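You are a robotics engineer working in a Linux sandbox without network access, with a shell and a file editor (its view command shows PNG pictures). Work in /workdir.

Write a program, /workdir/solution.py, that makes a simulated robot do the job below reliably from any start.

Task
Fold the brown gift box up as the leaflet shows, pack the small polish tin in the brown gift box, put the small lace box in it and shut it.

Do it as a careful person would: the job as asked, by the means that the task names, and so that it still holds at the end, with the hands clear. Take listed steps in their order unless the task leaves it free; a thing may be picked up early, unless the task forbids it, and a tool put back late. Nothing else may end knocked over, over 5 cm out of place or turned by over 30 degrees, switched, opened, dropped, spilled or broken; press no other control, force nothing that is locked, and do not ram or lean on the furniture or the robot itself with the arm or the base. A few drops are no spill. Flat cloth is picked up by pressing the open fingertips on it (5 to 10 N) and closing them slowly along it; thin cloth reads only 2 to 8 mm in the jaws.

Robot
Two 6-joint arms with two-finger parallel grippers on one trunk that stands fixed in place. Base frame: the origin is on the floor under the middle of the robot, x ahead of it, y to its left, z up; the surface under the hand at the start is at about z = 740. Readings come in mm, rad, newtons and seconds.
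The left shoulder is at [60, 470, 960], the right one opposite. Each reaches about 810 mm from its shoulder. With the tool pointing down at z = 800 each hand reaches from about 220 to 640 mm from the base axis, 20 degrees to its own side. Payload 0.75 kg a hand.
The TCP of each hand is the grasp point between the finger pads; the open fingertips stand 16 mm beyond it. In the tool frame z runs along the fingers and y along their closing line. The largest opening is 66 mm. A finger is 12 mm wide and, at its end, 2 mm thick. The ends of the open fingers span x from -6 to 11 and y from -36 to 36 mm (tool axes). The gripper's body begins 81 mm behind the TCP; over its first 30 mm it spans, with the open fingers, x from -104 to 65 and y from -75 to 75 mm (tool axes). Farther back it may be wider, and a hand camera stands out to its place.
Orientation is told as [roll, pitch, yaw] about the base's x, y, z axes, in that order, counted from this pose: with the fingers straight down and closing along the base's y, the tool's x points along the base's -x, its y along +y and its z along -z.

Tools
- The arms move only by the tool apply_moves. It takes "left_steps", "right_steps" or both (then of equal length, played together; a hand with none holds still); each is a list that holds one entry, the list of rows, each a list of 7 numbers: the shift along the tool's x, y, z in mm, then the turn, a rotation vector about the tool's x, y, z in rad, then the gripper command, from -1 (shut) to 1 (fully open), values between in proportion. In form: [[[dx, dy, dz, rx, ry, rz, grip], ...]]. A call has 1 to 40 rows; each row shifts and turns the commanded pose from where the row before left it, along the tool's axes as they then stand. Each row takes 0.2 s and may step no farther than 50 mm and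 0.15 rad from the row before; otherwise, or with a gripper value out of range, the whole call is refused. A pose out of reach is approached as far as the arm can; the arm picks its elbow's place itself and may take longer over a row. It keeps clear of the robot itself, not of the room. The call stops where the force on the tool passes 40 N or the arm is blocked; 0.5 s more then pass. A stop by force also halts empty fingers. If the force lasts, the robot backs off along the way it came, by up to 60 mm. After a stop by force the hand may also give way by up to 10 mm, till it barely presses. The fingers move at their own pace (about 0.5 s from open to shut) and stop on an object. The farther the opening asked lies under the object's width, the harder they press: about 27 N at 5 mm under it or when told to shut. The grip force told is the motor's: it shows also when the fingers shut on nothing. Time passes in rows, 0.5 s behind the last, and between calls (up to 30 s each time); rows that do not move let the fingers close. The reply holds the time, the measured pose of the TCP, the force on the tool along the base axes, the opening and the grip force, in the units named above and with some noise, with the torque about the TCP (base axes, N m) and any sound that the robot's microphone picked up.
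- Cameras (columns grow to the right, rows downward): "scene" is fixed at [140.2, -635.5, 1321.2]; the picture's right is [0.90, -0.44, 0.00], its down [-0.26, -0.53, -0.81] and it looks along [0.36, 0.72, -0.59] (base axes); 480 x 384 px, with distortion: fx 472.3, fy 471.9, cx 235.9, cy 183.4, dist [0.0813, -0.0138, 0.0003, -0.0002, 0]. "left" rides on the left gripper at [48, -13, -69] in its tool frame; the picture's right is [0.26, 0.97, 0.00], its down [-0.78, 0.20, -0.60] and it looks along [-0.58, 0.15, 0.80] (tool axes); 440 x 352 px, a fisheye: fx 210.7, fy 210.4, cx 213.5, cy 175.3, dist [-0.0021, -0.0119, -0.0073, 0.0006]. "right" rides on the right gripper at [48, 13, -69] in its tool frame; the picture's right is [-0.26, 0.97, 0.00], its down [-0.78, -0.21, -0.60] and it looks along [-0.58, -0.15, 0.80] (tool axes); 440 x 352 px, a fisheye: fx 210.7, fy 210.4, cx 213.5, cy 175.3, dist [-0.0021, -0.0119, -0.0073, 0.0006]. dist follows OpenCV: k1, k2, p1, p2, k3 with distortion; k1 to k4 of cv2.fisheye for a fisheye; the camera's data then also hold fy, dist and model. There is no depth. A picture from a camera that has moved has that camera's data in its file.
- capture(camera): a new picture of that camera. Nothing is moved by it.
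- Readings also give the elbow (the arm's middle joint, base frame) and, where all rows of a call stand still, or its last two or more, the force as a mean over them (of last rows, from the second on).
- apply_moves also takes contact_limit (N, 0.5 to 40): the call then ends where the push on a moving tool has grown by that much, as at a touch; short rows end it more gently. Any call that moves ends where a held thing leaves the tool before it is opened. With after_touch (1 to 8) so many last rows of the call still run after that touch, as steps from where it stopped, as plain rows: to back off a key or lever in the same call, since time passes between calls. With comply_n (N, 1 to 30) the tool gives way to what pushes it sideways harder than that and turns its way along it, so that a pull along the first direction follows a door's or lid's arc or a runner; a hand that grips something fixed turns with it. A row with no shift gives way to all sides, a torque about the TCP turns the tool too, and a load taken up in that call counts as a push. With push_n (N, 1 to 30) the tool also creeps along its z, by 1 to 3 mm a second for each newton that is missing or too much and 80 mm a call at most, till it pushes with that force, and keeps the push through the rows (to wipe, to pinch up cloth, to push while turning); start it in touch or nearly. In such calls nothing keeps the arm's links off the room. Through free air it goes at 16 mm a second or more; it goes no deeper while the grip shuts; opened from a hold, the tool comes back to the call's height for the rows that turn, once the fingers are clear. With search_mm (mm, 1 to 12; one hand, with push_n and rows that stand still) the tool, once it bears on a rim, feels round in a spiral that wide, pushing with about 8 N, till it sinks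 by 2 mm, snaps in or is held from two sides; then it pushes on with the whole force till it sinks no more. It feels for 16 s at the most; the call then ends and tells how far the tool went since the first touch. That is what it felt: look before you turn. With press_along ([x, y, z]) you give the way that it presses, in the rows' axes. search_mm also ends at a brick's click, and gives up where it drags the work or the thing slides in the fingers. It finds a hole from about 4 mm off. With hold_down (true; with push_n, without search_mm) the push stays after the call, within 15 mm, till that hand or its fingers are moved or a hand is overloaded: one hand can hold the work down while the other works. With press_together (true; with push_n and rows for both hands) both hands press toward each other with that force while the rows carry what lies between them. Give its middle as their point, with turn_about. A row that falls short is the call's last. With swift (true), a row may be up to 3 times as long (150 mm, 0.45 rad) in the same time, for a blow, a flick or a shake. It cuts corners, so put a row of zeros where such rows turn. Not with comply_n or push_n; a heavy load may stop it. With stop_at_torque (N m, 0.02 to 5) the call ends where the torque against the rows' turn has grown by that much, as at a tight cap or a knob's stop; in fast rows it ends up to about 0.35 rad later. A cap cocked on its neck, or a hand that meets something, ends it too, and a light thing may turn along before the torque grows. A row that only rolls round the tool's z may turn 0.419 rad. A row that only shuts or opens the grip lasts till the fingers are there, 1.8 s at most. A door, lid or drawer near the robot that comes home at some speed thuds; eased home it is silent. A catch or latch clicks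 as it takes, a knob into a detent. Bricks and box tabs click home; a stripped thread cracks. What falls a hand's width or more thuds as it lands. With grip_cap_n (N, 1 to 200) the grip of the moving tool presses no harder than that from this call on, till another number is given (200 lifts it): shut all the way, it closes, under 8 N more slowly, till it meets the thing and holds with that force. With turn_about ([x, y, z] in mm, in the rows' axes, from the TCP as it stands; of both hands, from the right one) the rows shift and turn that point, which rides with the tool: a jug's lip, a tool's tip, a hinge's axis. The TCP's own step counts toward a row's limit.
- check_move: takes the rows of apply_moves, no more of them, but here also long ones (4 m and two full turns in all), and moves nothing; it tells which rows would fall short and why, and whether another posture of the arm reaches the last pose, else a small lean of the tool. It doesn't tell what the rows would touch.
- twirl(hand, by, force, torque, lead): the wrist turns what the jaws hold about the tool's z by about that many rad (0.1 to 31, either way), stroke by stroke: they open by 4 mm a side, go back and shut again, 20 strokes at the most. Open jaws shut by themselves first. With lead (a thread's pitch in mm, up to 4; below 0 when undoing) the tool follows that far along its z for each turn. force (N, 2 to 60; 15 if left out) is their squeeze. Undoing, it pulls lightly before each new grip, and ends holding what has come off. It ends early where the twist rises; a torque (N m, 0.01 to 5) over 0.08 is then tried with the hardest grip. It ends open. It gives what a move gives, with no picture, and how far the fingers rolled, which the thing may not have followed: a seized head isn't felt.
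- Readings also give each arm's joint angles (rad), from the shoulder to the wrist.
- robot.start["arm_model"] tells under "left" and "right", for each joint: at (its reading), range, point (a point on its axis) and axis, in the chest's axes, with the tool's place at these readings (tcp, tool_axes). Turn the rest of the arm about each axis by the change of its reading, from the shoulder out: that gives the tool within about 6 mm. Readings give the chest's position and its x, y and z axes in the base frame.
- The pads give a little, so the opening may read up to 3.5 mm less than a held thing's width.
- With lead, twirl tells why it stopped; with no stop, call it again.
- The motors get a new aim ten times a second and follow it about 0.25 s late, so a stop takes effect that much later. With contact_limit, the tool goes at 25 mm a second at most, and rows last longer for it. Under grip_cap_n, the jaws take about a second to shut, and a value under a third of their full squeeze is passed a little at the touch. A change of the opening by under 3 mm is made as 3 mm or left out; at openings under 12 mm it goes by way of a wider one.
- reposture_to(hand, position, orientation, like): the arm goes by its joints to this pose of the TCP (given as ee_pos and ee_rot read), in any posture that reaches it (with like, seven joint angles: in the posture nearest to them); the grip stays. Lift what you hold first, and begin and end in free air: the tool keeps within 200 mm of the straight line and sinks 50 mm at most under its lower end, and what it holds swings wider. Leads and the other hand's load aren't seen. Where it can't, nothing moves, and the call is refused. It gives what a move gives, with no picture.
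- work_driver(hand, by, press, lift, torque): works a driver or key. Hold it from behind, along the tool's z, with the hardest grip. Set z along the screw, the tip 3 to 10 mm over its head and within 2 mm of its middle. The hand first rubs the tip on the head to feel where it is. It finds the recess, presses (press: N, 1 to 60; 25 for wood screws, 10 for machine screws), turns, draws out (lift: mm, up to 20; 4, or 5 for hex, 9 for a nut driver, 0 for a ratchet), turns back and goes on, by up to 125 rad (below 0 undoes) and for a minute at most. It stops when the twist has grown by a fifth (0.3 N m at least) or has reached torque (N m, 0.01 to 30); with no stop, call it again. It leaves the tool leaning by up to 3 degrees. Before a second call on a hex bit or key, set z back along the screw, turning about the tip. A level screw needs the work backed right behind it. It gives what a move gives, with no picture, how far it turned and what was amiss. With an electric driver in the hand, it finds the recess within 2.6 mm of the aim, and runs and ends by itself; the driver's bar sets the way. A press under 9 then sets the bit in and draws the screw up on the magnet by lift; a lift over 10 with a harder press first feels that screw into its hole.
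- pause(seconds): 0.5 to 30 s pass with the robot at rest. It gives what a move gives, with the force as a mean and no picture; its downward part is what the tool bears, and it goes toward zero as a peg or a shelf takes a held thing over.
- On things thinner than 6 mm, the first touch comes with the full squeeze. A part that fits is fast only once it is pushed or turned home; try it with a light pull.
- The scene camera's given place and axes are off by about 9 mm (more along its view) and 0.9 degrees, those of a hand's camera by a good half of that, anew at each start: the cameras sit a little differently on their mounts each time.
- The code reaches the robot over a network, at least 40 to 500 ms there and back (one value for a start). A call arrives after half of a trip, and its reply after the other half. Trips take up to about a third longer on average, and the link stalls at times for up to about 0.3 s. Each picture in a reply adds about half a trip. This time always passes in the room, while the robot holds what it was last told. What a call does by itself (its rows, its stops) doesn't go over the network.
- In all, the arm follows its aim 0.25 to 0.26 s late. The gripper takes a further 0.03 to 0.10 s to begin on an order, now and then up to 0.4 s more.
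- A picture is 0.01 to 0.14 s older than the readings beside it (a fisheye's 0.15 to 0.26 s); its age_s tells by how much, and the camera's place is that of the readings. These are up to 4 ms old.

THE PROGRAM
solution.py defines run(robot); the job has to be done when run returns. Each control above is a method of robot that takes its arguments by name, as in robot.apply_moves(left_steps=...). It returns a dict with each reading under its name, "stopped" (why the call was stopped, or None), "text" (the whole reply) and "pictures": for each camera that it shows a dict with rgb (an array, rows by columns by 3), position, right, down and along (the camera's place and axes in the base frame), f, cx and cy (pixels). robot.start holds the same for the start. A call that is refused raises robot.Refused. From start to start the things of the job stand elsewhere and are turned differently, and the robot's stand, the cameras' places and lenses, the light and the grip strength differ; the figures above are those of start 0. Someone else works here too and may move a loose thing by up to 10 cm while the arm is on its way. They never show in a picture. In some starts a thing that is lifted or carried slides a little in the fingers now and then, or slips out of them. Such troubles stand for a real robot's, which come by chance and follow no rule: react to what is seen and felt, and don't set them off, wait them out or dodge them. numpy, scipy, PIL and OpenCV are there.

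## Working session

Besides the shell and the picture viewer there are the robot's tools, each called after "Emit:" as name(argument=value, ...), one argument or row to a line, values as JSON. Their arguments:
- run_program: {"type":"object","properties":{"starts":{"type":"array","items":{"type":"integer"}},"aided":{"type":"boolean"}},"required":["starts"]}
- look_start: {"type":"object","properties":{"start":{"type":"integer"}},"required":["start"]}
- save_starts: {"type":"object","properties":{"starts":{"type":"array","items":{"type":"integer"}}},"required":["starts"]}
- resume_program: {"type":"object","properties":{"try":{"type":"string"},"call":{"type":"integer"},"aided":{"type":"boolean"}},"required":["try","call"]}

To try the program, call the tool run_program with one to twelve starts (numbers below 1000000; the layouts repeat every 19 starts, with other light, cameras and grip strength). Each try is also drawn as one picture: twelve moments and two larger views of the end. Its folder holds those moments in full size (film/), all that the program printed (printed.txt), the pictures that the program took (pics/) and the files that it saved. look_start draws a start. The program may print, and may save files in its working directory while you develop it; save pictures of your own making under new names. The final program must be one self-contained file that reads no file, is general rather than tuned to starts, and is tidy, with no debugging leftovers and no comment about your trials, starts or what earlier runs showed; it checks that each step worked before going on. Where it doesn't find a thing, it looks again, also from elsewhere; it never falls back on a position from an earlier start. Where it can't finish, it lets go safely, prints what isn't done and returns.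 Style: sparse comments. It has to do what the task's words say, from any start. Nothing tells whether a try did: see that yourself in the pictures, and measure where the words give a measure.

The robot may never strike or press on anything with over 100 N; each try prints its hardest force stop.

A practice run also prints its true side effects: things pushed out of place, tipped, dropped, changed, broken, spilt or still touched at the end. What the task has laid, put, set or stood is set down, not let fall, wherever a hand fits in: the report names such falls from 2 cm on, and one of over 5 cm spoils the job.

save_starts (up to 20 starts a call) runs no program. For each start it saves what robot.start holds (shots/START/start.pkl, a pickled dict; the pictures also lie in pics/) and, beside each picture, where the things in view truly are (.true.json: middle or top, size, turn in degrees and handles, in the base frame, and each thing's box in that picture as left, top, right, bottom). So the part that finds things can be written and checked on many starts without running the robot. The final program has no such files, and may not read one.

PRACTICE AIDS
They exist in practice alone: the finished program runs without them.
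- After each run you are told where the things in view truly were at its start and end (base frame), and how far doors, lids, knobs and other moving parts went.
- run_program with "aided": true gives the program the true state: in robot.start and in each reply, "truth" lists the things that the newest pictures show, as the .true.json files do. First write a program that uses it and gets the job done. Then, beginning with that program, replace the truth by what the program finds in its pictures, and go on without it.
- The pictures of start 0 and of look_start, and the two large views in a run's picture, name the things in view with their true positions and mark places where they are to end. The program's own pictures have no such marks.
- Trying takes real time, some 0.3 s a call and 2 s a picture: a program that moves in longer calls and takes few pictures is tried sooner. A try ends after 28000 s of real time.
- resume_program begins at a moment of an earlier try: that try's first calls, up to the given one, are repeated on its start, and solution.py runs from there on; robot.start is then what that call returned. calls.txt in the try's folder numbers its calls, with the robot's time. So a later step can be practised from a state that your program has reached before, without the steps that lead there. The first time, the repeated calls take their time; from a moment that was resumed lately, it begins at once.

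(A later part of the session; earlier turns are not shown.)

```bash
cd /workdir && cat src/e_fold.py
```

```text
PRESS = 12.
STANCES = grid(range(-180, 180, 20), (5, 15, 25, 35, 45), range(-180, 180, 45))
SHUT_HEIGHT = 50.
ROLLED = {'front wall': 90, 'wall top': 90, 'inner wall': 90}


def family(name):
    """A panel with all that hang on it."""
    return [name] + [k for child in CREASES if PANELS[child][0] == name for k in family(child)]


def standoff(Rs, outward, normal, up):
    """How far a pad's tip stays from a face that the finger's last millimetres touch; outward is from its mate."""
    corners = np.array([(x, y, -u) for u in (0, up) for x in (-5 - .35 * u, 5 + .3 * u) for y in (.09 * u, 2 + .43 * u)])
    n = np.einsum('...ji,...j->...i', Rs, normal)
    n[..., 1] *= np.sign(np.einsum('...j,...j', Rs[..., 1], outward))
    return CARD / 2 - (n @ corners.T).min(-1)


def against(way, force, share=1.):
    """Waypoints for the hand that holds the box down: it leans against the other's pushes."""
    return [to(force=-force * UP - share * push * [1, 1, 0]) for *_, push in way]


class Folder(Seer):
    def crease_frame(self, name):
        """Axes along the crease, outward and up, and its middle on the table."""
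        _, at, axes, _ = PANELS[name]
        return self.box.axes() @ axes, self.box.at(at)

    def swung(self, name, angles):
        """A panel and all that hang on it, as blocks, at other angles."""
        return self.box.but(angles).blocks(set(PANELS) - set(family(name)))

    def plan_press(self, hand, spots, blocks, balls, height=CARD, order=.05, edge=8):
        """Where and how the shut fingers can press the card at one of the spots, given on the flat blank."""
        spots = self.box.at([(x, y, height) for x, y in spots])
        spots = spots[inside(self.rims, spots) > edge]
        Rs = aim(STANCES[:, 0], STANCES[:, 1], 0, STANCES[:, 2])
        liking = np.tile(STANCES[:, 1] / 60, len(spots)) + np.repeat(np.arange(len(spots)) * order, len(Rs))
        low = 5 * abs(Rs[:, 2, 0]) + 2 * abs(Rs[:, 2, 1])
        p = (spots[:, None] + low[:, None] * UP).reshape(-1, 3)
        Rs = np.tile(Rs, (len(spots), 1, 1))
        i, cost = self.choose(hand, np.stack([p, p + 50 * UP, hover(p, Rs)], 1), Rs, 0., liking, blocks, balls)
        return p[i], Rs[i], cost

    def press(self, hand, p, R, force=PRESS, slow=14, exact=False):
        self.travel(hand, hover(p, R), R, 0., self.box.blocks())
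        self.move({hand: [to(p + 50 * UP), to(p + slow * UP)]}, 15, exact=exact)
        self.move({hand: [to(p), to(force=-force * UP)]}, 5, rest=1)

    def scoops(self, name, tilts, places):
        """Tool axes with one pad facing the crease, and that finger's tip from the tips' middle at full width."""
        axes, _ = self.crease_frame(name)
        c = grid((0,), tilts, range(-48, 49, 8), (-90, 90), places)
        Rs = axes @ aim(c[:, 0] - 90, c[:, 1], c[:, 2], c[:, 3])
        finger = Rs[:, :, 1] * np.sign(Rs[:, :, 1] @ axes[:, 1])[:, None]
        return c, Rs, finger

    @staticmethod
    def under(length, angle, tilt):
        """Where the tip is, outward and up from the crease, with the panel on it at this angle."""
        t, ramp = rad(angle), rad(85 - tilt)
        slope = np.maximum(t, ramp)
        depth = np.interp(angle, (40, 100), (20, 11))
        out = length * np.cos(t) - depth * np.cos(slope) + CARD / 2 * np.sin(t)
        return out, np.maximum(2, length * np.sin(t) - depth * np.sin(slope) + CARD / 2 * (1 - np.cos(t)))

    def flat_under(self, name):
        """The box as it stands while the panel's parent is pressed to the table."""
        if PANELS[name][0] == 'lid':
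            return self.box.but({'rock': max(self.box['lid'] - 6, 0), 'lid': max(self.box['lid'] - 6, 0)})
        return self.box.but({'rock': 0})

    def plan_crease(self, hand, name, top, dwell):
        """The folding hand's tool axes and path, and the holding hand's poses."""
        parent, at, local, _ = PANELS[name]
        rocking = parent == 'base' and self.box[name] < 18 and self.box['rock'] < 3
        raised, flat = self.flat_under('lid flap') if rocking else self.box, self.flat_under(name)
        length = 101 if name == 'front wall' else length_of(name)
        axes, origin = self.crease_frame(name)
        places = (0, -30, 30, -50 * np.sign(local[1, 0])) if 'side' in name else (0, -15, 10) if 'wing' in name else (0, -25, 25)
        c, Rs, finger = self.scoops(name, (30, 36, 42, 48), places)
        drop = 5 * abs(Rs[:, 2, 0])

        def middle(out, up, width=WIDE):
            return origin + np.stack([c[:, 4], out + 0 * drop, up + drop], -1) @ axes.T - finger * width / 2

        edge = raised.on(name, at + np.c_[c[:, 4], c[:, 4] * 0 + length, c[:, 4] * 0] @ local.T)
        edge = (edge - origin) @ axes
        gap = -finger[:, 2] * WIDE
        entry = np.maximum(edge[:, 2] - np.minimum(gap * .6, 20), 2)
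        inward = (edge[:, 2] - entry - 3) * np.tan(rad(c[:, 1] + 5))
        outside = middle(edge[:, 1] + 14, entry)
        way = np.stack([hover(outside, Rs), outside + 50 * UP, outside, middle(edge[:, 1] - inward, entry)], 1)
        angles = np.linspace(25, top, int(top / 10))
        widths = np.interp(angles, (70, 130), (WIDE, 24))
        arc = np.stack([middle(*self.under(length, t, c[:, 1]), w) for t, w in zip(angles, widths)], 1)
        liking = ((c[:, 1] - 44) / 9) ** 2 + abs(c[:, 2]) / 60 + np.maximum(0, 22 - edge[:, 2]) / 6 + 9 * (gap < 19)
        blocks = flat.blocks(family(name)) + raised.blocks(family(name) + ['base', parent])
        i, cost = self.choose(hand, np.concatenate([way, arc[:, ::-3]], 1), Rs, np.r_[[WIDE] * 4, widths[::-3]], liking, blocks)

        swept = self.arm[hand].balls(arc[i, ::-2], Rs[i], widths[::-2])
        blocks = flat.blocks([parent]) + [b for t in (60, 100, 140, top) if t <= top for b in self.swung(name, {**flat.v, name: t})]
        spots = [(at + local @ (a, -d, 0))[:2] for d in (47, 67, 87, 107) for a in (0, 30, -30, 52, -52)]
        spots = [(x, y) for x, y in spots if parent == 'base' or abs(x) < 60 and 150 < y < 205]
        *hold, more = self.plan_press(OTHER[hand], spots, blocks, swept, **({} if parent == 'base' else dict(order=.15, edge=50)))
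        rocker = None
        if rocking:
            spots = [(x, y) for y in (165, 145, 190) for x in (0, 35, -35, 65, -65)]
            rocker = self.plan_press(OTHER[hand], spots, raised.blocks(['lid']), self.arm[hand].balls(way[i], Rs[i], WIDE))[:2]
        return dict(name=name, top=top, dwell=dwell, R=Rs[i], way=way[i], arc=list(zip(arc[i], widths, angles)),
                    hold=hold, rocker=rocker, wedged=hand, cost=cost + more)

    def crease(self, hand, plan):
        """Gets a finger under the panel and folds it over while the other hand holds its parent down."""
        other, name, rocker, lid = OTHER[hand], plan['name'], plan['rocker'], self.box['lid']
        if rocker:
            # Pressing the raised lid flat tips the base up, which lets the finger in.
            self.press(other, *rocker, 4, 40)
            self.box = self.flat_under('lid flap')
            self.glance(hand, loose={'rock': (0, 24), 'lid': (0, 24)})
            if self.box['rock'] < 4:
                raise Trouble('the base does not tip up')
            plan = self.plan_crease(hand, name, plan['top'], plan['dwell'])
        way = plan['way']
        self.travel(hand, way[0], plan['R'], WIDE, self.box.blocks())
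        self.move({hand: [to(way[1]), to(way[2])]}, 12, exact=True)
        self.move({hand: to(way[3])}, 6)
        if rocker:
            self.rise(other)
            self.box = self.box.but({'rock': 0, 'lid': lid})
        hold = PRESS if PANELS[name][0] == 'base' else 16
        self.press(other, *plan['hold'], hold, 35)
        self.note('held')  # dev
        axes, begin, moved = self.crease_frame(name)[0], self.box[name], 0
        if 'wing' in name:
            self.box = self.flat_under(name).but({name: max(begin, 20)})
            moved = self.drift(hand, PANELS[name][1], {'rock': (4, 20), 'lid': (4, 20)})
        ahead = [to(p + moved, None, w, np.interp(t, (115, 150), (2, 5)) * axes @ [0, -np.sin(rad(t)), np.cos(rad(t))])
                 for p, w, t in plan['arc'] if t > begin - 10]
        for k in range(0, len(ahead), 3):
            self.move({hand: ahead[k:k + 3], other: against(ahead[k:k + 3], hold, .6)}, 7)
        self.note('top')  # dev
        if plan['dwell']:
            self.pause(plan['dwell'])
        stays = max(.55 * plan['top'] - 4, begin)
        back = [to(p + moved, None, w, np.zeros(3)) for p, w, t in plan['arc'] if t > stays - 30][::-1]
        self.move({hand: back + [to(back[-1][0] + 6 * axes[:, 1])], other: to(force=-hold * UP)}, 9)
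        self.rise(hand)
        self.rise(other)

    def plan_lift(self, hand):
        """One pad bears on the far edge of the lid's flap and carries it up by friction."""
        axes, origin = self.crease_frame('lid')
        c, Rs, finger = self.scoops('lid', (12, 18), (0, 25, -25, 45, -45))
        drop = 5 * abs(Rs[:, 2, 0])
        reach = length_of('lid') + length_of('lid flap')

        def middle(radius, t):
            at = np.stack([c[:, 4], radius * np.cos(t) + 0 * drop, radius * np.sin(t) + drop], -1)
            return origin + at @ axes.T - finger * WIDE / 2

        angles = rad(np.r_[self.box['lid'] * (self.box['lid'] > 3) + np.array([0, 5]), 20, 30, 40, 48, 55])
        outside = middle(reach + 9, angles[0])
        ways = np.stack([hover(outside, Rs), outside + 15 * UP, outside] + [middle(reach - .5, t) for t in angles]
                        + [middle(reach + 30, angles[-1])], 1)
        liking = abs(c[:, 1] - 12) / 60 + abs(c[:, 2]) / 15 + abs(c[:, 4]) / 100
        i, cost = self.choose(hand, ways, Rs, WIDE, liking, [])
        blocks = self.box.but({'lid': 60}).blocks(['back wall', 'base'])
        swept = self.arm[hand].balls(ways[i, 2:], Rs[i], WIDE)
        *hold, more = self.plan_press(OTHER[hand], [(x, 88) for x in (0, 30, -30, 60, -60)], blocks, swept)
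        pushes = [-6 * axes @ [0, np.cos(t), np.sin(t)] for t in angles]
        return dict(R=Rs[i], way=ways[i], pushes=pushes, hold=hold, cost=cost + more)

    def lift_lid(self, hand, plan):
        """Bends the lid's crease till it keeps an angle: that makes the lid a handle and a lever."""
        other, pushes = OTHER[hand], plan['pushes']
        self.press(other, *plan['hold'], 14)
        self.travel(hand, plan['way'][0], plan['R'], WIDE, self.box.blocks(), rest=2)
        way = plan['way'] + self.drift(hand, PANELS['lid flap'][1])
        self.move({hand: to(way[1])}, exact=True)
        self.move({hand: to(way[2] - UP, force=-6 * UP)}, 3, rest=2)
        # The card is thin, so the height is taken from where the tip has met the table.
        sunk = self.arm[hand].tip()[0][2] - way[2][2]
        self.note('table', round(sunk, 1))  # dev
        way = way + np.clip(sunk - .5, -5, 5) * UP
        self.move({hand: [to(way[2], force=-3 * UP), to(way[3], force=pushes[0] - 3 * UP)]}, 3, rest=1)
        self.note('touch', (self.box.axes().T @ (self.arm[hand].tip()[0] - way[3])).round(1))  # dev
        self.move({hand: [to(p, force=push) for p, push in zip(way[4:], pushes[1:])]}, 7)
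        self.note('top')  # dev
        self.move({hand: [to(force=np.zeros(3)), to(way[-1])]}, 10)
        self.rise(other)

    def handles(self):
        """Where the blank can be gripped: panel, tool axes, liking, the way in and the lift."""
        found = []
        if self.box['lid flap'] < 40:
            c, Rs, _ = self.scoops('lid flap', (36, 44, 52), (0, 25, -25, 45, -45))
            out = self.box.axes()[:, 1]
            p = self.box.on('lid flap', np.c_[c[:, 4], c[:, 4] * 0 + 260, c[:, 4] * 0])
            liking = 1 + abs(c[:, 1] - 46) / 15 + abs(c[:, 2]) / 40 + abs(c[:, 4]) / 100
            found.append(('lid', Rs, liking, [p + 70 * UP + 14 * out, p + 25 * UP + 14 * out, p], 25 * UP - 12 * out))
        for name in ('left side', 'right side', 'front wall'):
            if self.box[name] > 65 and (name != 'front wall' or self.box['inner wall'] > 80):
                axes, origin = self.crease_frame(name)
                c, Rs, _ = self.scoops(name, (0, 10, -10), (0, 22, -22))
                off = -3.3 if name == 'front wall' else 28 / np.tan(rad(self.box[name]))
                p = origin + np.c_[c[:, 4], c[:, 4] * 0 + off, c[:, 4] * 0 + 28] @ axes.T
                liking = abs(c[:, 1]) / 10 + abs(c[:, 2]) / 40 + abs(c[:, 4]) / 60
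                found.append((name, Rs, liking, [p + 70 * UP, p + 32 * UP, p], 3 * UP))
        return found

    def plan_shift(self, hand, route):
        """A grip and a way that slide the box through these places."""
        start, plans = self.box.at([0, 0, 0]), []
        for name, Rs, liking, way, lift in self.handles():
            stages = [(self.box, p) for p in way] + [(box, way[-1] + lift) for box in route] + [(route[-1], p) for p in way[::-1]]
            spins = [box.axes() @ self.box.axes().T for box, _ in stages]
            ways = np.stack([(p - start) @ S.T + box.at([0, 0, 0]) for (box, p), S in zip(stages, spins)], 1)
            Rs = np.stack([S @ Rs for S in spins], 1)
            own = self.box.blocks(family(name) + ['base'] if name == 'lid' else [name, 'wall top', 'inner wall'])
            liking = liking + np.where(clearance(self.arm[hand].balls(way[-1], Rs[:, 0], 36.), own) > 0, 0, np.inf)
            with contextlib.suppress(Blocked):
                i, cost = self.choose(hand, ways, Rs, 36., liking, [], jump=.6)
                widths = [40] * 3 + [0] * (len(route) + 1) + [36] * 2
                plans.append(dict(way=[to(*w) for w in zip(ways[i], Rs[i], widths)], bends={'lid flap': 10} if name == 'lid' else {}, cost=cost))
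        if not plans:
            raise Blocked('nowhere to grip the box')
        return min(plans, key=lambda plan: plan['cost'])

    def shift(self, hand, plan):
        """Takes a raised panel by its faces and slides the box to a new place."""
        way = plan['way']
        self.travel(hand, *way[0][:3], self.box.blocks())
        self.move({hand: way[1:3]}, 10)
        self.move({hand: [to(width=0), way[3]]}, 5, rest=3)
        self.move({hand: way[4:-2] + [to(width=36)]}, 6, rest=1)
        self.move({hand: way[-2:]}, 8)

    def plan_ear(self, hand, name):
        """The jaws take the ear by its faces and twist it about its crease."""
        side, at = PANELS[name][:2]
        sx, sy = np.sign(at[:2])
        c = grid((0, -10, 10, -18, 18), (0, 180))
        grips = aim(90 * sy, -c[:, 0], 0, c[:, 1])
        angles = np.linspace(self.box[name], 155, 14)
        axes = self.box.axes() @ turn(1, rad(2 * sx)) @ turn(2, rad(angles) * sx * sy)
        way = self.box.at([sx * 86.6, sy * 63, 0]) + axes @ [0, sy * 35, 31]
        way, Rs = np.tile(np.r_[way[:1] + [90 * UP, 35 * UP], way], (len(c), 1, 1)), axes[np.r_[0, 0, :14]] @ grips[:, None]
        widths = np.r_[30, 30, 30, 0 * angles[1:]]
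        i, cost = self.choose(hand, way, Rs, widths, abs(c[:, 0]) / 20, self.box.blocks(family(side)), jump=1)
< truncated lines 255-267 >
...({hand: way[3:]}, 10)
        self.note('top')  # dev
        self.pause(12)
        back = [w for w, t in zip(way[2:], plan['angles']) if t > 84][::-1]
        self.move({hand: back + [to(width=24)]}, 10, rest=2)
        self.rise(hand)
        self.rise(OTHER[hand])

    def plan_roll(self, hand, place):
        """The inner finger carries the inner wall over and down, till both pinch the double wall."""
        axes = self.box.axes()
        inward = axes[:, 1]
        c = grid((24, 16), range(-48, 49, 8), (-90, 90), (place,))
        wall, bent = self.box['front wall'], np.clip(self.box['wall top'] + self.box['inner wall'], 4, 100)
        knots = np.array([(wall - 14, bent), (86, bent), (86, 80), (90, 130), (90, 156)] if bent < 40 else
                         [(wall - 10, bent - 10), (min(wall + 15, 86), min(bent + 25, 130)), (88, 135), (90, 156)], float)
        stages = np.concatenate([np.linspace(a, b, int(norm(b - a) / 14) + 1, False) for a, b in zip(knots, knots[1:])] + [knots[-1:]])
        ways, Rs, widths, pushes = [], [], [], []
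        for wall, over in stages:
            box = self.box.but({'front wall': wall, 'wall top': over * .6, 'inner wall': over * .4})
            R, t = box.frames()['inner wall']
            tool = axes @ aim(90, (c[:, 0] + 4) * np.interp(over, (100, 160), (1, 0)) - 4, c[:, 1], c[:, 2])
            finger = tool[:, :, 1] * np.sign(tool[:, :, 1] @ inward)[:, None]
            tip = R @ [0, -121.3 - np.interp(over, (110, 160), (36, 38)), 0] + t + c[:, 3:] * axes[:, 0]
            tip -= R[:, 2] * standoff(tool, finger, -R[:, 2], 10)[:, None]
            behind = (tip - box.on('front wall', [0, -114.7, -CARD / 2])) @ inward + np.interp(over, (60, 100, 150), (25, 14, 8))
            widths.append(np.clip(behind / (finger @ inward), 30, WIDE))
            ways.append(tip - finger * widths[-1][:, None] / 2)
            Rs.append(tool)
            pushes.append(R[:, 2] * np.interp(over, (5, 15, 40, 100, 150), (1, 4, 4, 2, 3)))
        ways = np.stack([ways[0] + 50 * UP - 30 * inward, ways[0] + 20 * pushes[0] / -norm(pushes[0])] + ways, 1)
        Rs, widths = np.stack(Rs[:1] * 2 + Rs, 1), np.stack(widths[:1] * 2 + widths, 1)
        liking = (24 - c[:, 0]) / 8 + (c[:, 1] / 40) ** 2 + (c[:, 3] == 0)
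        blocks = self.box.blocks(family('front wall') + ['left front ear', 'right front ear'])
        i, cost = self.choose(hand, ways, Rs, widths, liking, blocks)
        swept = self.arm[hand].balls(ways[i, ::2], Rs[i, ::2], widths[i, ::2])
        spots = [(x, y) for x in (place * .6, 0, -25, 25) for y in (25, 40, 10)]
        blocks = self.box.blocks(['base']) + [b for over in (10, 35, 60, 90) for b in self.swung(
            'front wall', {'front wall': 92, 'wall top': over * .8, 'inner wall': over * .2})]
        *hold, more = self.plan_press(OTHER[hand], spots, blocks, swept)
        more += self.plan_seat(OTHER[hand], swept[-1])[2]
        way = [to(*w) for w in zip(ways[i], Rs[i], widths[i], [np.zeros(3)] * 2 + pushes)]
        return dict(way=way, down=2 + np.argmax(stages[:, 1] > 100), hold=hold, cost=cost + more,
                    sprung={'front wall': 50, 'wall top': 55, 'inner wall': 25})

    def plan_seat(self, hand, balls):
        """A press on the wall's top, with the fingertips lying across it."""
        box = self.box.but({**ROLLED, 'wall top': 70, 'inner wall': 110})
        c = grid((0, 180, 30, 150), (10, 20, 30, 38), (0, 10, -10), (90, -90, 60, -60, 120, -120), (50, -50, 62, -62, 72, -72))
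        Rs = box.axes() @ aim(*c[:, :4].T)
        p = box.at(np.c_[c[:, 4], 0 * c[:, 4] - 61, 53 + 5 * abs(Rs[:, 2, 0])])
        liking = c[:, 1] / 40 + abs(c[:, 2]) / 15 + abs(Rs[:, :, 0] @ box.axes()[:, 0]) * 1.5 + (c[:, 0] % 180 > 0)
        blocks = box.blocks(family('front wall') + ['left front ear', 'right front ear'])
        i, cost = self.choose(hand, np.stack([p, p + 50 * UP, hover(p, Rs)], 1), Rs, 0., liking, blocks, balls)
        return p[i], Rs[i], cost

    def roll(self, hand, plan):
        """Rolls the inner wall over the ears and presses its tabs into the floor."""
        other, arm, way = OTHER[hand], self.arm[hand], plan['way']
        self.press(other, *plan['hold'], force=20)
        self.travel(hand, *way[0][:3], self.box.blocks())
        self.move({hand: way[1]}, 12, exact=True)
        over, down = way[2:plan['down']], way[plan['down']:]
        self.move({hand: over, other: against(over, 20)}, 5, persist=2)
        self.note('over')  # dev
        self.move({hand: down, other: against(down, 20)}, 2.5, persist=3)
        self.note('down')  # dev
        if arm.tip()[0][2] - arm.goal()[0][2] > 20:
            raise Trouble('the inner wall does not go over')
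        clicks = self.clicks
        self.pinch_wall(hand)
        self.rise(other)
        p, R = arm.tip()
        inward = R[:, 1] * np.sign(R[:, 1] @ self.box.axes()[:, 1])
        centre = p + inward * 63.3 - self.box.axes()[:, 0] * (self.box.axes()[:, 0] @ (p - self.box.at([0, 0, 0])))
        self.box = self.box.but({'x': centre[0], 'y': centre[1], 'yaw': deg(np.arctan2(-inward[0], inward[1])) % 360, **ROLLED})
        self.press(other, *self.plan_seat(other, self.balls_of(hand))[:2], 12, exact=True)
        for force in (18, 21, 21):
            self.grip(hand, 0, 5, grip_cap_n=3)
            self.move({other: to(force=-force * UP)}, 5, rest=3)
            self.note('seat', arm.opening)  # dev
            if self.clicks > clicks:
                break
            self.move({other: to(force=-6 * UP)}, 5)
            self.grip(hand, 0, 5, grip_cap_n=200)
        self.grip(hand, 30, 4, grip_cap_n=200)
        self.note('seated')  # dev
        self.rise(other)
        self.home(other)
        self.rise(hand)

    def pinch_wall(self, hand):
        """The tabs drag on the floor, so the jaws go low and rock, which lifts the inner wall."""
        arm, along = self.arm[hand], self.box.axes()[:, 0]
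        p, R = arm.goal()

        def rocked(angle, width=None, force=None):
            return {hand: to(p, from_vec(along * rad(angle)) @ R, width, force)}

        self.move({hand: to(force=-5 * UP), OTHER[hand]: to(force=-20 * UP)}, persist=2)
        for attempt in range(4):
            self.grip(hand, 0, 5, persist=2)
            self.note('pinched', arm.opening)  # dev
            for angle in (4, 8, 12, 16):
                if arm.opening > 10.5:
                    self.move(rocked(angle, force=np.zeros(3)), 2, rest=1, persist=2)
            self.note('rocked', arm.opening)  # dev
            if arm.opening > 11:
                self.pause(5)
                self.note('waited', arm.opening)  # dev
            if arm.opening < 11:
                break
            p = p - 2 * UP * (attempt < 2)
            self.grip(hand, 28, 2, persist=2)
            self.move(rocked(-3, force=-4 * UP), 3, persist=2)
            self.bear_down(hand, 2)
            self.note('lowered', arm.opening)  # dev
        self.move(rocked(4, force=np.zeros(3)), 3, persist=2)
        self.note('level', arm.opening)  # dev
        if not 4 < arm.opening < 12:
            raise Trouble('the double wall is not between the fingers')

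    def tipped(self, wall, lid):
        """The box tipped backward, with these angles in its creases and the lid flat on the table."""
        box = self.box.but({'rock': wall + lid, 'back wall': wall, 'lid': lid})
        x, y, z = self.box.at([0, LID_CREASE, CARD / 2]) - box.on('lid', [0, LID_CREASE, 0])
        return box.but({'x': box['x'] + x, 'y': box['y'] + y, 'z': box['z'] + z})

    def plan_back(self, hand, side):
        """The jaws take a side wall and tip the whole box backward, while the lid is held down."""
        c = grid((44, 36, 28), (0, 8, -8), (0, 180), (-22, -8))
        stages = [(wall, 0) for wall in np.linspace(0, 84, 11)] + [(50, 34), (48, 14)]
        boxes = [self.tipped(*stage) for stage in stages]
        spots = np.c_[side * 86.6 + 0 * c[:, 3], c[:, 3], 27 + 0 * c[:, 3]]
        ways = np.stack([box.on('base', spots) for box in boxes], 1)
        ways = np.concatenate([ways[:, :1] + [75 * UP, 32 * UP], ways], 1)
        Rs = np.stack([box.frames()['base'][0] @ aim(90, *c[:, :3].T) for box in boxes[:1] * 2 + boxes], 1)
        widths = [36] * 2 + [0] * len(boxes)
        i, cost = self.choose(hand, ways, Rs, widths, (44 - c[:, 0]) / 20 + abs(c[:, 1]) / 8 + (c[:, 3] + 22) / 30, [], jump=1)
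        blocks = [b for box in boxes[::5] for b in box.blocks(['back wall', 'lid'])]
        spots = [(-side * x, y) for y in (160, 190) for x in (0, 20, 35)]
        *hold, more = self.plan_press(OTHER[hand], spots, blocks, self.arm[hand].balls(ways[i, 2::2], Rs[i, 2::2], 0.))
        pushes = [self.box.axes() @ [0, min(wall / 6, 4.5), -wall / 13] for wall, _ in stages[:-2]]
        return dict(way=[to(*w, 0 * UP) for w in zip(ways[i], Rs[i], widths)], pushes=pushes, boxes=boxes, hold=hold, cost=cost + more)

    def raise_back(self, hand, plan):
        other, way, arc, boxes = OTHER[hand], plan['way'], plan['way'][2:], plan['boxes']
        flat = int(self.box['back wall'] / 8.4 + .5)
        self.travel(hand, *way[0][:3], self.box.blocks())
        self.move({hand: [way[1], to(arc[0][0])]}, 10)
        self.grip(hand, 0)
        self.move({hand: arc[:flat + 1]}, 8)
        self.box = boxes[flat]
        self.press(other, *plan['hold'], 18, 35)
        self.note('held', self.arm[hand].opening)  # dev
        ahead = [(*waypoint[:3], push) for waypoint, push in zip(arc, plan['pushes'])][flat:]
        self.move({hand: ahead, other: against(ahead, 18, .6)}, 7)
        self.note('top')  # dev
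        self.pause(8)
        self.move({hand: arc[-2], other: to(force=-18 * UP)}, 6)
        self.note('lid')  # dev
        self.pause(6)
        self.move({hand: arc[-1]}, 8)
        self.box = boxes[-1]
        self.rise(other)
        self.home(other)
        self.note('free')  # dev
        self.box = boxes[0]
        self.move({hand: arc[6::-1]}, 8)
        self.grip(hand, 30)
        self.move({hand: way[1::-1]}, 8)

    def closing(self, slope, flap=None):
        """The box while its lid, at this angle from the table, is being shut."""
        wall = np.interp(slope, (self.box['back wall'] + self.box['lid'], 130), (self.box['back wall'], 90))
        return self.box.but({'rock': 0, 'back wall': wall, 'lid': slope - wall, 'lid flap': flap or self.box['lid flap']})

    def plan_shut(self, hand):
        """One hand lies astride the lid's crease; the other is a stop, and then tucks the flap in."""
        axes = self.box.axes()
        begin = self.box['back wall'] + self.box['lid'] - 10
        slopes = np.r_[np.linspace(begin, 151, 8), 157, 163, 170]
        c = grid((0,), range(-24, 25, 8), (90, -90))
        ways, Rs, widths = [], [], []
        for slope in slopes:
            box = self.closing(slope)
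            upper = box.on('lid', [0, LID_CREASE + 57, -CARD / 2 - 1.5])
            lower = self.closing(max(slope, 153)).on('back wall', [0, 102, -CARD / 2 - 2])
            across = axes.T @ (self.closing(max(slope, 153)).on('lid', [0, LID_CREASE + 57, -CARD / 2 - 1.5]) - lower)
            tool = axes @ aim(-90, np.interp(slope, (80, 153), (22, 0)) + deg(np.arctan2(across[2], -across[1])), c[:, 1], c[:, 2])
            finger = tool[:, :, 1] * np.sign(tool[:, 2:, 1])
            widths.append(norm(across))
            ways.append(upper - finger * widths[-1] / 2 - tool[:, :, 2] * 5 * abs(np.sin(rad(c[:, 1:2]))))
            Rs.append(tool)
        ways = np.stack([ways[0] + 40 * UP + 50 * axes[:, 1]] + ways, 1)
        Rs, widths = np.stack(Rs[:1] + Rs, 1), widths[:1] + widths
        i, cost = self.choose(hand, ways, Rs, widths, abs(c[:, 1]) / 12, self.box.blocks(family('back wall') + ['base']))
        swept = self.arm[hand].balls(ways[i, -4:], Rs[i, -4:], widths[-4:])

        tucks = [(147, t, 31) for t in np.linspace(self.box['lid flap'] - 25, 118, 5)] + [(154, 118, 29), (161, 116, 22), (168, 105, 13)]
        tuck = [self.closing(slope, flap).on('lid flap', [0, 237.3 + lever, -CARD / 2 - 3.5]) for slope, flap, lever in tucks]
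        stop = self.box.at([(0, -110, 100), (0, -86, 24), (0, -74, 24), (0, -100, 40), (0, -115, 130)])
        way = np.r_[stop, tuck, self.box.at([(0, -85, 85), (0, -70, 102), (0, -36, 92), (0, -36, SHUT_HEIGHT + 3)])]
        s = grid((90,), (36, 44, 52), range(-16, 17, 8), (0, 180))
        tools = axes @ aim(*s.T)
        liking = abs(s[:, 2]) / 10 + abs(s[:, 1] - 48) / 15
        k, more = self.choose(OTHER[hand], np.tile(way, (len(s), 1, 1)), tools, 30., liking, [], swept)
        return dict(way=[to(*w) for w in zip(ways[i], Rs[i], widths)], front=[to(p, tools[k], 30.) for p in way],
                    wedged=OTHER[hand], cost=cost + more)

    def shut(self, hand, plan):
        other, way, front = OTHER[hand], plan['way'], plan['front']
        self.travel(other, *front[0][:3], self.box.blocks())
        self.move({other: front[1:3]}, 8)
        self.travel(hand, *way[0][:3], self.box.blocks())
        self.move({hand: way[1]}, 10, exact=True)
        self.move({hand: way[2:6]}, 6)
        self.move({hand: way[6:9]}, 6, rest=1)
        self.note('half')  # dev
        self.move({other: front[3:6]}, 10, exact=True)
        ahead = self.box.axes()[:, 1]
        for waypoint, push in zip(front[6:10], (.5, 2, 3, 3.5)):
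            self.move({other: waypoint[:3] + (push * ahead,), hand: to(force=-.7 * push * ahead)}, 4, rest=1)
        self.note('tucked')  # dev
        for a, b in zip(way[9:], front[10:13]):
            self.move({hand: a[:3] + (-2.5 * ahead - 3 * UP,), other: b}, 4, rest=1)
            self.note('down')  # dev
        if not self.bear_down(hand, 4):
            raise Trouble('the lid does not go down')
        self.move({other: front[13][:3] + (np.zeros(3),), hand: to(force=self.arm[hand].force * UP)}, 6)
        self.note('out')  # dev
        self.move({other: front[14:16]}, 8)
        self.move({other: front[16]}, 3, rest=2)
        self.note('front')  # dev
        self.bear_down(other, 2)
        self.rise(hand)
        self.rise(other)

    def bear_down(self, hand, within):
        """Presses harder, step by step, till the hand has come down to its goal."""
        arm = self.arm[hand]
        for _ in range(4):
            if arm.tip()[0][2] - arm.goal()[0][2] < within:
                return True
            self.move({hand: to(force=arm.force - 2.5 * UP)}, rest=2)
            self.note('bear')  # dev
        return arm.tip()[0][2] - arm.goal()[0][2] < 2 * within

    def plan_latch(self, hand):
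        """A press on the front of a lid that is tucked in but stands ajar."""
        p, R, cost = self.plan_press(hand, [(0, -36)], self.box.blocks(['lid']), self.balls_of(OTHER[hand]), SHUT_HEIGHT)
        return dict(p=p, R=R, cost=cost)

    def latch(self, hand, plan):
        self.press(hand, plan['p'], plan['R'], 0, 45)
        self.bear_down(hand, 2)
        self.rise(hand)
```

```bash
cd /workdir && cat src/f_pack.py src/g_job.py; cat dev.py | head -150
```

```text
# The width that the jaws take, their squeeze, and the distance of its place from the box's middle.
WARES = {'tin': (54, 12, -40), 'lace box': (42, 6, 36)}
GRIP_HEIGHT, CARRY_HEIGHT = 5, 70


def lifted(p):
    return p * [1, 1, 0] + (TABLE + CARRY_HEIGHT) * UP


class Packer(Folder):
    def packed(self, name):
        """Whether the thing lies on the box's floor, clear of where the lid's wings and flap go."""
        place, S = self.things[name]
        rim = SHAPES[name][0] @ S.T
        local = (place + np.r_[rim, -rim] - self.box.at([0, 8, 0])) @ self.box.axes()
        return (abs(local[:, :2]) < (77, 48)).all()

    def berth(self, x, spin, tilt):
        """The tips' place and the tool's axes for setting a thing down in the box."""
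        return self.box.at(np.stack([x, 0 * x + 3, 0 * x + CARD + GRIP_HEIGHT], -1)), self.box.axes() @ aim(spin, tilt)

    def plan_pack(self, hand, name):
        """The jaws come from above, and close along the box's short side when they get there."""
        place, S = self.things[name]
        width, _, x = WARES[name]
        taken = [self.box.axes()[:, 0] @ (self.things[k][0] - self.box.at([0, 0, 0])) for k in self.things if k != name and self.packed(k)]
        c = grid(range(0, 360, 20 if name == 'tin' else 180), [-abs(x) * np.sign(taken[0])] if taken else (x, -x), (0, 180), (0, -8, 8, -16, 16))
        start, grips = np.tile(place + GRIP_HEIGHT * UP, (len(c), 1)), S @ aim(c[:, 0], c[:, 3])
        end, drops = self.berth(*c[:, 1:].T)
        ways = np.stack([start + 90 * UP, start, lifted(start), lifted(end), end, end + 110 * UP], 1)
        Rs = np.stack([grips] * 3 + [drops] * 3, 1)
        twist = abs(np.diff(self.arm[hand].solve(ways, Rs)[0][:, 2:4, 5]))[:, 0]
        liking = abs(c[:, 3]) / 4 + twist / 2 + (c[:, 1] != x) * .3
        i, cost = self.choose(hand, ways, Rs, [WIDE] * 2 + [width + 6] * 4, liking, self.box.blocks(['base']), without=name)
        return dict(name=name, start=start[i], R=grips[i], berth=c[i, 1:], cost=cost)

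    def spot(self, hand, name, near, reach):
        """Where one picture from close above shows the thing."""
        place, S, (score,) = find_thing([self.view(hand)], name, near, reach, self.box.blocks(['base']), self.rims)
        self.note('spot', name, place, round(score, 2))  # dev
        if score < .6:
            self.things[name] = near, S
            raise Trouble(f'the {name} is not where it was')
        self.things[name] = self.grounded(place), S

    def holds(self, hand, name):
        return -5 < self.arm[hand].opening - WARES[name][0] < 3

    def set_down(self, hand, name, p):
        self.move({hand: to(p + 12 * UP)}, 6)
        self.move({hand: to(p - UP)}, 2, rest=2)
        self.note('set down', self.arm[hand].opening)  # dev
        self.grip(hand, WARES[name][0] + 8, 4, grip_cap_n=200)
        self.move({hand: [to(p + 50 * UP), to(p + 110 * UP, None, WIDE)]}, 8, rest=2)

    def pack(self, hand, plan):
        name, arm = plan['name'], self.arm[hand]
        for _ in range(4):
            place, R = self.things[name][0], plan['R']
            self.travel(hand, plan['start'] + 90 * UP, R, WIDE, self.box.blocks(), rest=2)
            self.spot(hand, name, place, 119)
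            plan = self.plan_pack(hand, name)
            if norm(self.things[name][0] - place) < 15 and norm(to_vec(plan['R'].T @ R)) < .5:
                break
        else:
            raise Trouble(f'the {name} does not stay put')
        start, R = plan['start'], plan['R']
        self.move({hand: to(start + 28 * UP, R)}, 12, exact=True)
        self.move({hand: to(start)}, 4, rest=1)
        self.grip(hand, 0, 8, grip_cap_n=WARES[name][1])
        self.note('gripped', arm.opening)  # dev
        if not self.holds(hand, name):
            raise Trouble(f'the {name} is not in the jaws')
        try:
            end, turned = self.berth(*plan['berth'])
            self.move({hand: [to(lifted(start)), to(lifted(end), turned)]}, 10, rest=2)
            self.glance(*HANDS)
            end, turned = self.berth(*plan['berth'])
            self.move({hand: to(lifted(end), turned)}, 10, exact=True)
            if not self.holds(hand, name):
                raise Trouble(f'the {name} has slipped')
            self.set_down(hand, name, end)
        except Trouble:
            self.pause(1)
            if self.holds(hand, name):
                self.move({hand: [to(lifted(arm.goal()[0])), to(lifted(start), R)]}, 8)
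                self.set_down(hand, name, start)
            else:
                self.things[name] = self.grounded(arm.tip()[0]), np.eye(3)
            raise
        self.spot(hand, name, self.grounded(end), 35)


# Places (x, y, yaw) of the box where the two arms have most room for each stage.
FOR_SIDES, FOR_FRONT, FOR_FLAP, FOR_LID = (425, -20, 135), (420, 20, 197), (400, 90, 195), (415, 60, 145)


class Job(Packer):
    def room_for(self, box):
        """How far the box, standing there, keeps from other things and its weight from the table's edges."""
        if inside(self.rims, box.at([0, 0, 0])) < 70 or inside(self.rims, box.at([0, LID_CREASE, 0])) < 20:
            return -np.inf
        Rs, ts = stacked(box)
        points = np.einsum('nij,nj->ni', Rs[OWNER[::3]], SPOT[::3]) + ts[OWNER[::3]]
        return distance_to([b for b in self.fixtures() if distance_to([box.blocks()[0]], b[1]) > 25], points).min()

    def routes(self, goal):
        """The ways to slide the box to the goal that touch nothing, turning it early, evenly or late."""
        start, t = self.box, np.linspace(0, 1, 9)
        swing, least = deg(wrap(rad(goal['yaw'] - start['yaw']))), min(10, self.room_for(start) - 2)
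        for along, about in ((t, t), (t * (2 - t), t * t), (t * t, t * (2 - t))):
            route = [start.but({'x': start['x'] + a * (goal['x'] - start['x']), 'y': start['y'] + a * (goal['y'] - start['y']),
                                'yaw': start['yaw'] + b * swing}) for a, b in zip(along, about)]
            if all(self.room_for(box) >= least for box in route[1:]):
                yield route

    def plan_at(self, box, planner, options):
        here, self.box = self.box, box
        try:
            return self.cheapest(planner, *options)
        finally:
            self.box = here

    def bring(self, place, planner, options, anew):
        """Slides the box to as near the place as lets the step be planned, unless it is there already."""
        def off(x, y, yaw):
            return norm([x - place[0], y - place[1], 2.5 * deg(wrap(rad(yaw - place[2])))])

        here = off(self.box['x'], self.box['y'], self.box['yaw'])
        goals = sorted(place + grid(range(-20, 81, 10), range(-90, 61, 15), range(-24, 25, 6)), key=lambda goal: off(*goal))
        tried = []
        for goal in goals:
            if here < off(*goal) + (25 if anew else 45):
                here = np.inf
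                with contextlib.suppress(Blocked):
                    return self.cheapest(planner, *options)
            box = self.box.but(dict(zip(('x', 'y', 'yaw'), goal)))
            if self.room_for(box) < 14 or any(norm((goal - t) * (1, 1, 2.5)) < 20 for t in tried):
                continue
            tried.append(goal)
            with contextlib.suppress(Blocked):
                self.plan_at(box, planner, options)
                hand, plan = self.cheapest(self.plan_shift, list(itertools.islice(self.routes(box), 1)))
                self.note('shift', hand, goal, round(plan['cost'], 1))  # dev
                self.act(self.shift, hand, plan, {**plan['bends'], **{k: box[k] for k in ('x', 'y', 'yaw')}})
                return self.cheapest(planner, *options)
            if len(tried) > 25:
                break
        raise Blocked('there is no place on the table where the arms could do it')

    def act(self, action, hand, plan, after):
        """Does an action and looks at the outcome; after holds what it ought to change."""
        before, smooth = self.box, True
        try:
            action(hand, plan)
        except Trouble as why:
            print(f'{action.__name__}: {why}')
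            self.note('TROUBLE', str(why)[:110])  # dev
            self.retreat(hand, plan.get('wedged'))
            smooth = False
        self.box = self.box.but({**{k: before[k] for k in ('z', 'rock', *CREASES)}, **after})
        self.home(hand, OTHER[hand])
        others = [before] * bool(after) + [before.but(plan['sprung'])] if 'sprung' in plan else [before] * bool(after)
        self.look({k: (-70 if 'ear' in k else 0, 130) for k in after if k in CREASES}, others)
        return smooth

    def step(self, what, done, planner, action, after, place=None, options=()):
        self.mark(what)  # dev
        for attempt in range(4):
            if done(self.box):
                return
            if place:
                hand, plan = self.bring(place, planner, options, attempt > 0 or place != self.place)
                self.place = place
            else:
                hand, plan = self.cheapest(planner, *options)
            self.note(what, hand, round(plan['cost'], 1))  # dev
            self.act(action, hand, plan, after)
        if not done(self.box):
            raise Trouble(f'{what} did not work')

    def fold(self, name, place, top, dwell, least, after):
        self.step(f'folding the {name}', lambda box: box[name] > least, lambda hand: self.plan_crease(hand, name, top, dwell),
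                  self.crease, after, place)

    def plan(self):
        def ear(name, place):
            side = PANELS[name][0]
            self.step(f'folding the {name}', lambda box: box[name] > 78, self.plan_ear, self.fold_ear,
                      {name: 90, side: self.box[side]}, place, [[name]])

        def side(which):
            self.fold(which + ' side', FOR_SIDES, 165, 28, 84, {which + ' side': 91, which + ' front ear': -25, which + ' back ear': -25})

        def wing(which, place):
            self.fold(which + ' lid wing', place, 160, 14, 80, {which + ' lid wing': 98})

        yield lambda: self.step('raising the lid', lambda box: box['lid'] > 12, self.plan_lift, self.lift_lid, {'lid': 16})
        yield lambda: side('left')
        yield lambda: side('right')
        yield lambda: ear('right front ear', FOR_SIDES)
        yield lambda: ear('left back ear', FOR_SIDES)
        yield lambda: ear('left front ear', FOR_FRONT)
        yield lambda: ear('right back ear', FOR_FRONT)
        yield lambda: self.fold('front wall', FOR_FRONT, 92, 2, 33, {'front wall': 44, 'wall top': 8, 'inner wall': 3})
        yield lambda: self.step('rolling the inner wall over', lambda box: box['front wall'] > 80 and box['wall top'] + box['inner wall'] > 165,
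                                self.plan_roll, self.roll, ROLLED, FOR_FRONT, [(40, -40, 0)])
        yield lambda: wing('right', FOR_FLAP)
        yield lambda: self.fold('lid flap', FOR_FLAP, 130, 0, 45, {'lid flap': 56})
        yield lambda: wing('left', FOR_LID)
        yield lambda: self.step('raising the back wall', lambda box: box['back wall'] > 29, self.plan_back, self.raise_back,
                                {'back wall': 39, 'lid': 13}, FOR_LID, [(1, -1)])
        yield lambda: self.stow('tin')
        yield lambda: self.stow('lace box')
        yield self.close

    def close(self):
        def slope(box):
            return box['back wall'] + box['lid']

        after = {'back wall': 88, 'lid': 92, 'lid flap': 86}
        for _ in range(2):
            self.step('shutting the box', lambda box: slope(box) > 150, self.plan_shut, self.shut, after, FOR_LID)
            self.step('pressing the lid home', lambda box: not 150 < slope(box) < 176, self.plan_latch, self.latch, after)
            if slope(self.box) > 150:
                return
        raise Trouble('the lid does not stay shut')

    def stow(self, name):
        self.mark(name)  # dev
        for attempt in range(6):
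            try:
                hand, plan = self.cheapest(self.plan_pack, [name])
            except Blocked:
                if self.packed(name):
                    return
                raise
            self.note(name, hand, round(plan['cost'], 1))  # dev
            if self.act(self.pack, hand, plan, {}) and self.packed(name):
                return
            self.locate(name, self.things.pop(name)[0])
            if self.packed(name):
                return
        raise Trouble(f'packing the {name} did not work')


def run(robot):
    job = Job(robot)
    try:
        job.get_bearings()
        for step in job.plan():
            step()
        print('The box is folded, packed and shut.')
    except (Trouble, robot.Refused) as why:
        print('Not finished:', why)
        with contextlib.suppress(Trouble, robot.Refused):
            job.retreat('left')
"""harness: logging against truth, checkpoints"""
import sys,glob,pickle,os,time,traceback
from scipy.optimize import least_squares
SRC=''.join(open(f).read() for f in sorted(glob.glob('/workdir/src/*.py')))
open('/tmp/all.py','w').write(SRC); exec(compile(SRC,'/tmp/all.py','exec'))
np.set_printoptions(precision=1,suppress=True,linewidth=200)
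DRY=bool(os.environ.get('DRY'))
def from_truth(t,box):
    t={x['name'][15:] or 'base':x for x in t if x['name'].startswith('brown gift box') and 'inside' not in x['name']}
    box=box.but({k:x['now'] for k,x in t.items() if 'now' in x})
    if 'base' in t: box=box.but({'x':t['base']['centre'][0],'y':t['base']['centre'][1],'yaw':t['base']['yaw']%360})
    keys=['x','y','yaw','z','rock','roll']+[k for k in CREASES if k not in t]; v0=np.array([box[k] for k in keys],float)
    def res(v):
        F=box.but(dict(zip(keys,v))).frames(); r=[(v-v0)[3:]*.003]
        for k,x in t.items():
            if k=='base': r.append(F[k][1]-x['centre'])
            else:
                R,o=F[PANELS[k][0]]; a=R@PANELS[k][2][:,0]; d=x['pivot']-(R@PANELS[k][1]+o); r.append(d if 'ear' in k else d-a*(a@d))
        return np.concatenate(r)
    s=least_squares(res,v0,loss='soft_l1',max_nfev=15); x=s.x.copy(); x[3:]=(x[3:]+150)%360-150; return box.but(dict(zip(keys,x)))
def short(k): return ''.join(w[0] for w in k.split()) if ' ' in k else k
def show(box,old=None): return ' '.join(f'{short(k)}={v:.0f}' for k,v in box.v.items() if abs(v-(old[k] if old else 0))>(2 if old else 1.4))
def diff(a,b,t=3.5): return 'd(%.0f %.0f %.1f) '%(a['x']-b['x'],a['y']-b['y'],(a['yaw']-b['yaw']+180)%360-180)+' '.join(f'{short(k)}:{a[k]:.0f}/{b[k]:.0f}' for k in list(a.v)[3:] if abs(a[k]-b[k])>t)
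FMAX=31
class Spy:
    def __init__(s,robot,n): s.r=robot; s.n=n; s.start=robot.start; s.last=robot.start; s.Refused=getattr(robot,'Refused',Exception); s.sounds=[]; s.truth=[]
    def __getattr__(s,k):
        def f(**kw):
            r=getattr(s.r,k)(**kw); s.n+=1; s.last=r
            s.sounds+=[f'F{h[0]}={norm(r[h+"_ft_force"]):.0f}@{s.n}' for h in HANDS if h+'_ft_force' in r and norm(r[h+'_ft_force'])>FMAX]
            s.truth=(s.truth if k=='capture' else [])+list(r.get('truth') or [])
            s.sounds+=[l[:250 if 'reach' in l else 60] for l in r['text'].split('\n') if any(w in l for w in('sound','click','thud','heard','out of reach'))]
            return r
        return f
Top=[c for c in list(globals().values()) if isinstance(c,type) and issubclass(c,Mover)][-1]
class Dev(Top):
    shown=None; verbose=False
    def note(s,*a,box=None):
        o=[]; ref=box or s.box
        for h,arm in s.arm.items():
            e=arm.tip()[0]-arm.goal()[0]
            if norm(e)>3.5 and ref and not box: o.append(h[0].upper()+'e'+str((ref.axes().T@e).round().astype(int)))
        t=s.robot.truth
        now=from_truth(t,ref) if ref and any('gift' in x['name'] for x in t) else None
        txt=''
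        if now is not None: txt=show(now,s.shown); s.shown=now
        if box: txt=f'#{len(SHOTS)-1} '+(diff(box,now)+' | '+txt if now else show(box))
        if a[0] in('spot','locate'):
            for x in t[::-1]:
                if a[1] in x['name'] and 'goal' not in x['name']: txt=f"#{len(SHOTS)-1} true {np.array(x['centre'])} yaw {x.get('yaw')}"; break
        print(s.robot.n,*a,*o,'|',txt,*s.robot.sounds,file=LOG,flush=True); s.robot.sounds=[]
    def send(s,rows,**k):
        r=Top.send(s,rows,**k)
        if s.verbose and not DRY:
            f=[x.name for x in traceback.extract_stack()[-4:-1]]
            s.note(' ',[x for x in f if x not in('move',)][-1],*[h[0].upper()+str((s.box.axes().T@(s.arm[h].tip()[0]-s.box.at([0,0,0]))).round().astype(int))+'w%.0f'%s.arm[h].opening for h in rows])
        if DRY:
            for h in rows:
                c=clearance(s.balls_of(h),s.fixtures()[:4],s.balls_of(OTHER[h]))
                if c<0: print(s.robot.n,'TIGHT',h,round(float(c)),round(float(clearance(s.balls_of(h),s.fixtures()[:4]))))
        return r
    def snap(s,c):
        if DRY: return
        r=s.robot.capture(camera=c); SHOTS.append(dict(cam=c,pic=r['pictures'][c],q={h:a.q.copy() for h,a in s.arm.items()},w={h:a.opening for h,a in s.arm.items()},truth=r.get('truth'),prior=s.box and s.box.v,n=s.robot.n,errors=dict(s.errors)))
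        with open('shots.pkl','ab') as f: pickle.dump(SHOTS[-1],f)
        return r
    def view(s,c,picture=None):
        if picture is None: picture=s.robot.start['pictures'][c] if DRY else s.snap(c)['pictures'][c]
        return Top.view(s,c,picture)
    def mark(s,name):
        d={k:v for k,v in s.__dict__.items() if k!='robot'}
        MARKS[name]=pickle.dumps((d,s.robot.n)); pickle.dump(MARKS,open('marks.pkl','wb')); print(f'== {name} call {s.robot.n} t={s.robot.last.get("time_s",0):.0f} cpu={time.process_time():.0f}',file=LOG,flush=True)
class DryDev(Dev):
    def get_bearings(s):
        from util import truth
        T=truth(s.robot.r.n); b=T['brown gift box']; s.box=Box(*b['centre'][:2],b['yaw']%360); s.margin=13
        for k,n in(('tin','small polish tin'),('lace box','small lace box')): s.things[k]=np.r_[T[n]['centre'][:2],TABLE],turn(2,rad(T[n].get('yaw') or 0))
        turned=s.box['y']<-150; near,S=np.array([730,-6,740.]),turn(2,rad(-97))
        s.rims=[(np.array([-1.,0,0]),-(308 if s.robot.r.n%19 in(1,11) else 258)),(np.array([0,-1.,0]),272)]
        if turned: near,S,s.rims=np.array([550,-515,740.]),turn(2,rad(-142)),[(unit([-1,1,0]),-428/2**.5)]
        s.leaflet=[block((-212,-98,0),(212,98,12),S,near),block((-212,0,0),(212,98,180),S,near),block((-212,0,0),(212,40,300),S@turn(0,-rad(27)),near-98*S[:,1])]
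        for h in HANDS: s.anchor(h)
        s.home(*HANDS)
    def look(s,*a,**k): pass
    glance=locate=look
    def drift(s,*a): return 0*UP
    def spot(s,h,name,near,reach): s.things[name]=near,s.things[name][1] if reach>50 else s.box.axes()
SHOTS=[];MARKS={};LOG=None
def rundir(n,start=None): return sorted(glob.glob(f'/workdir/runs/{n:03d}_start{"*" if start is None else start}'))[0]
def log(*a): print(*a,file=LOG,flush=True)
def job(robot,run=None,mark=None,start=None):
    global LOG; LOG=sys.stdout if DRY else open('log.txt','w'); C=DryDev if DRY else Dev
    if run is None:
        j=C(Spy(robot,0))
        if not DRY: pickle.dump(robot.start,open('start.pkl','wb'))
    else:
        d,n=pickle.loads(pickle.load(open(rundir(run,start)+'/marks.pkl','rb'))[mark]); j=C.__new__(C); j.clicks=0; j.__dict__.update(d); j.robot=Spy(robot,n)
    if DRY: robot.job=j
    return j
def guarded(f):
    def run(robot):
        try: f(robot)
        except Exception: traceback.print_exc(limit=-4,file=LOG); LOG.flush()
    return run
```

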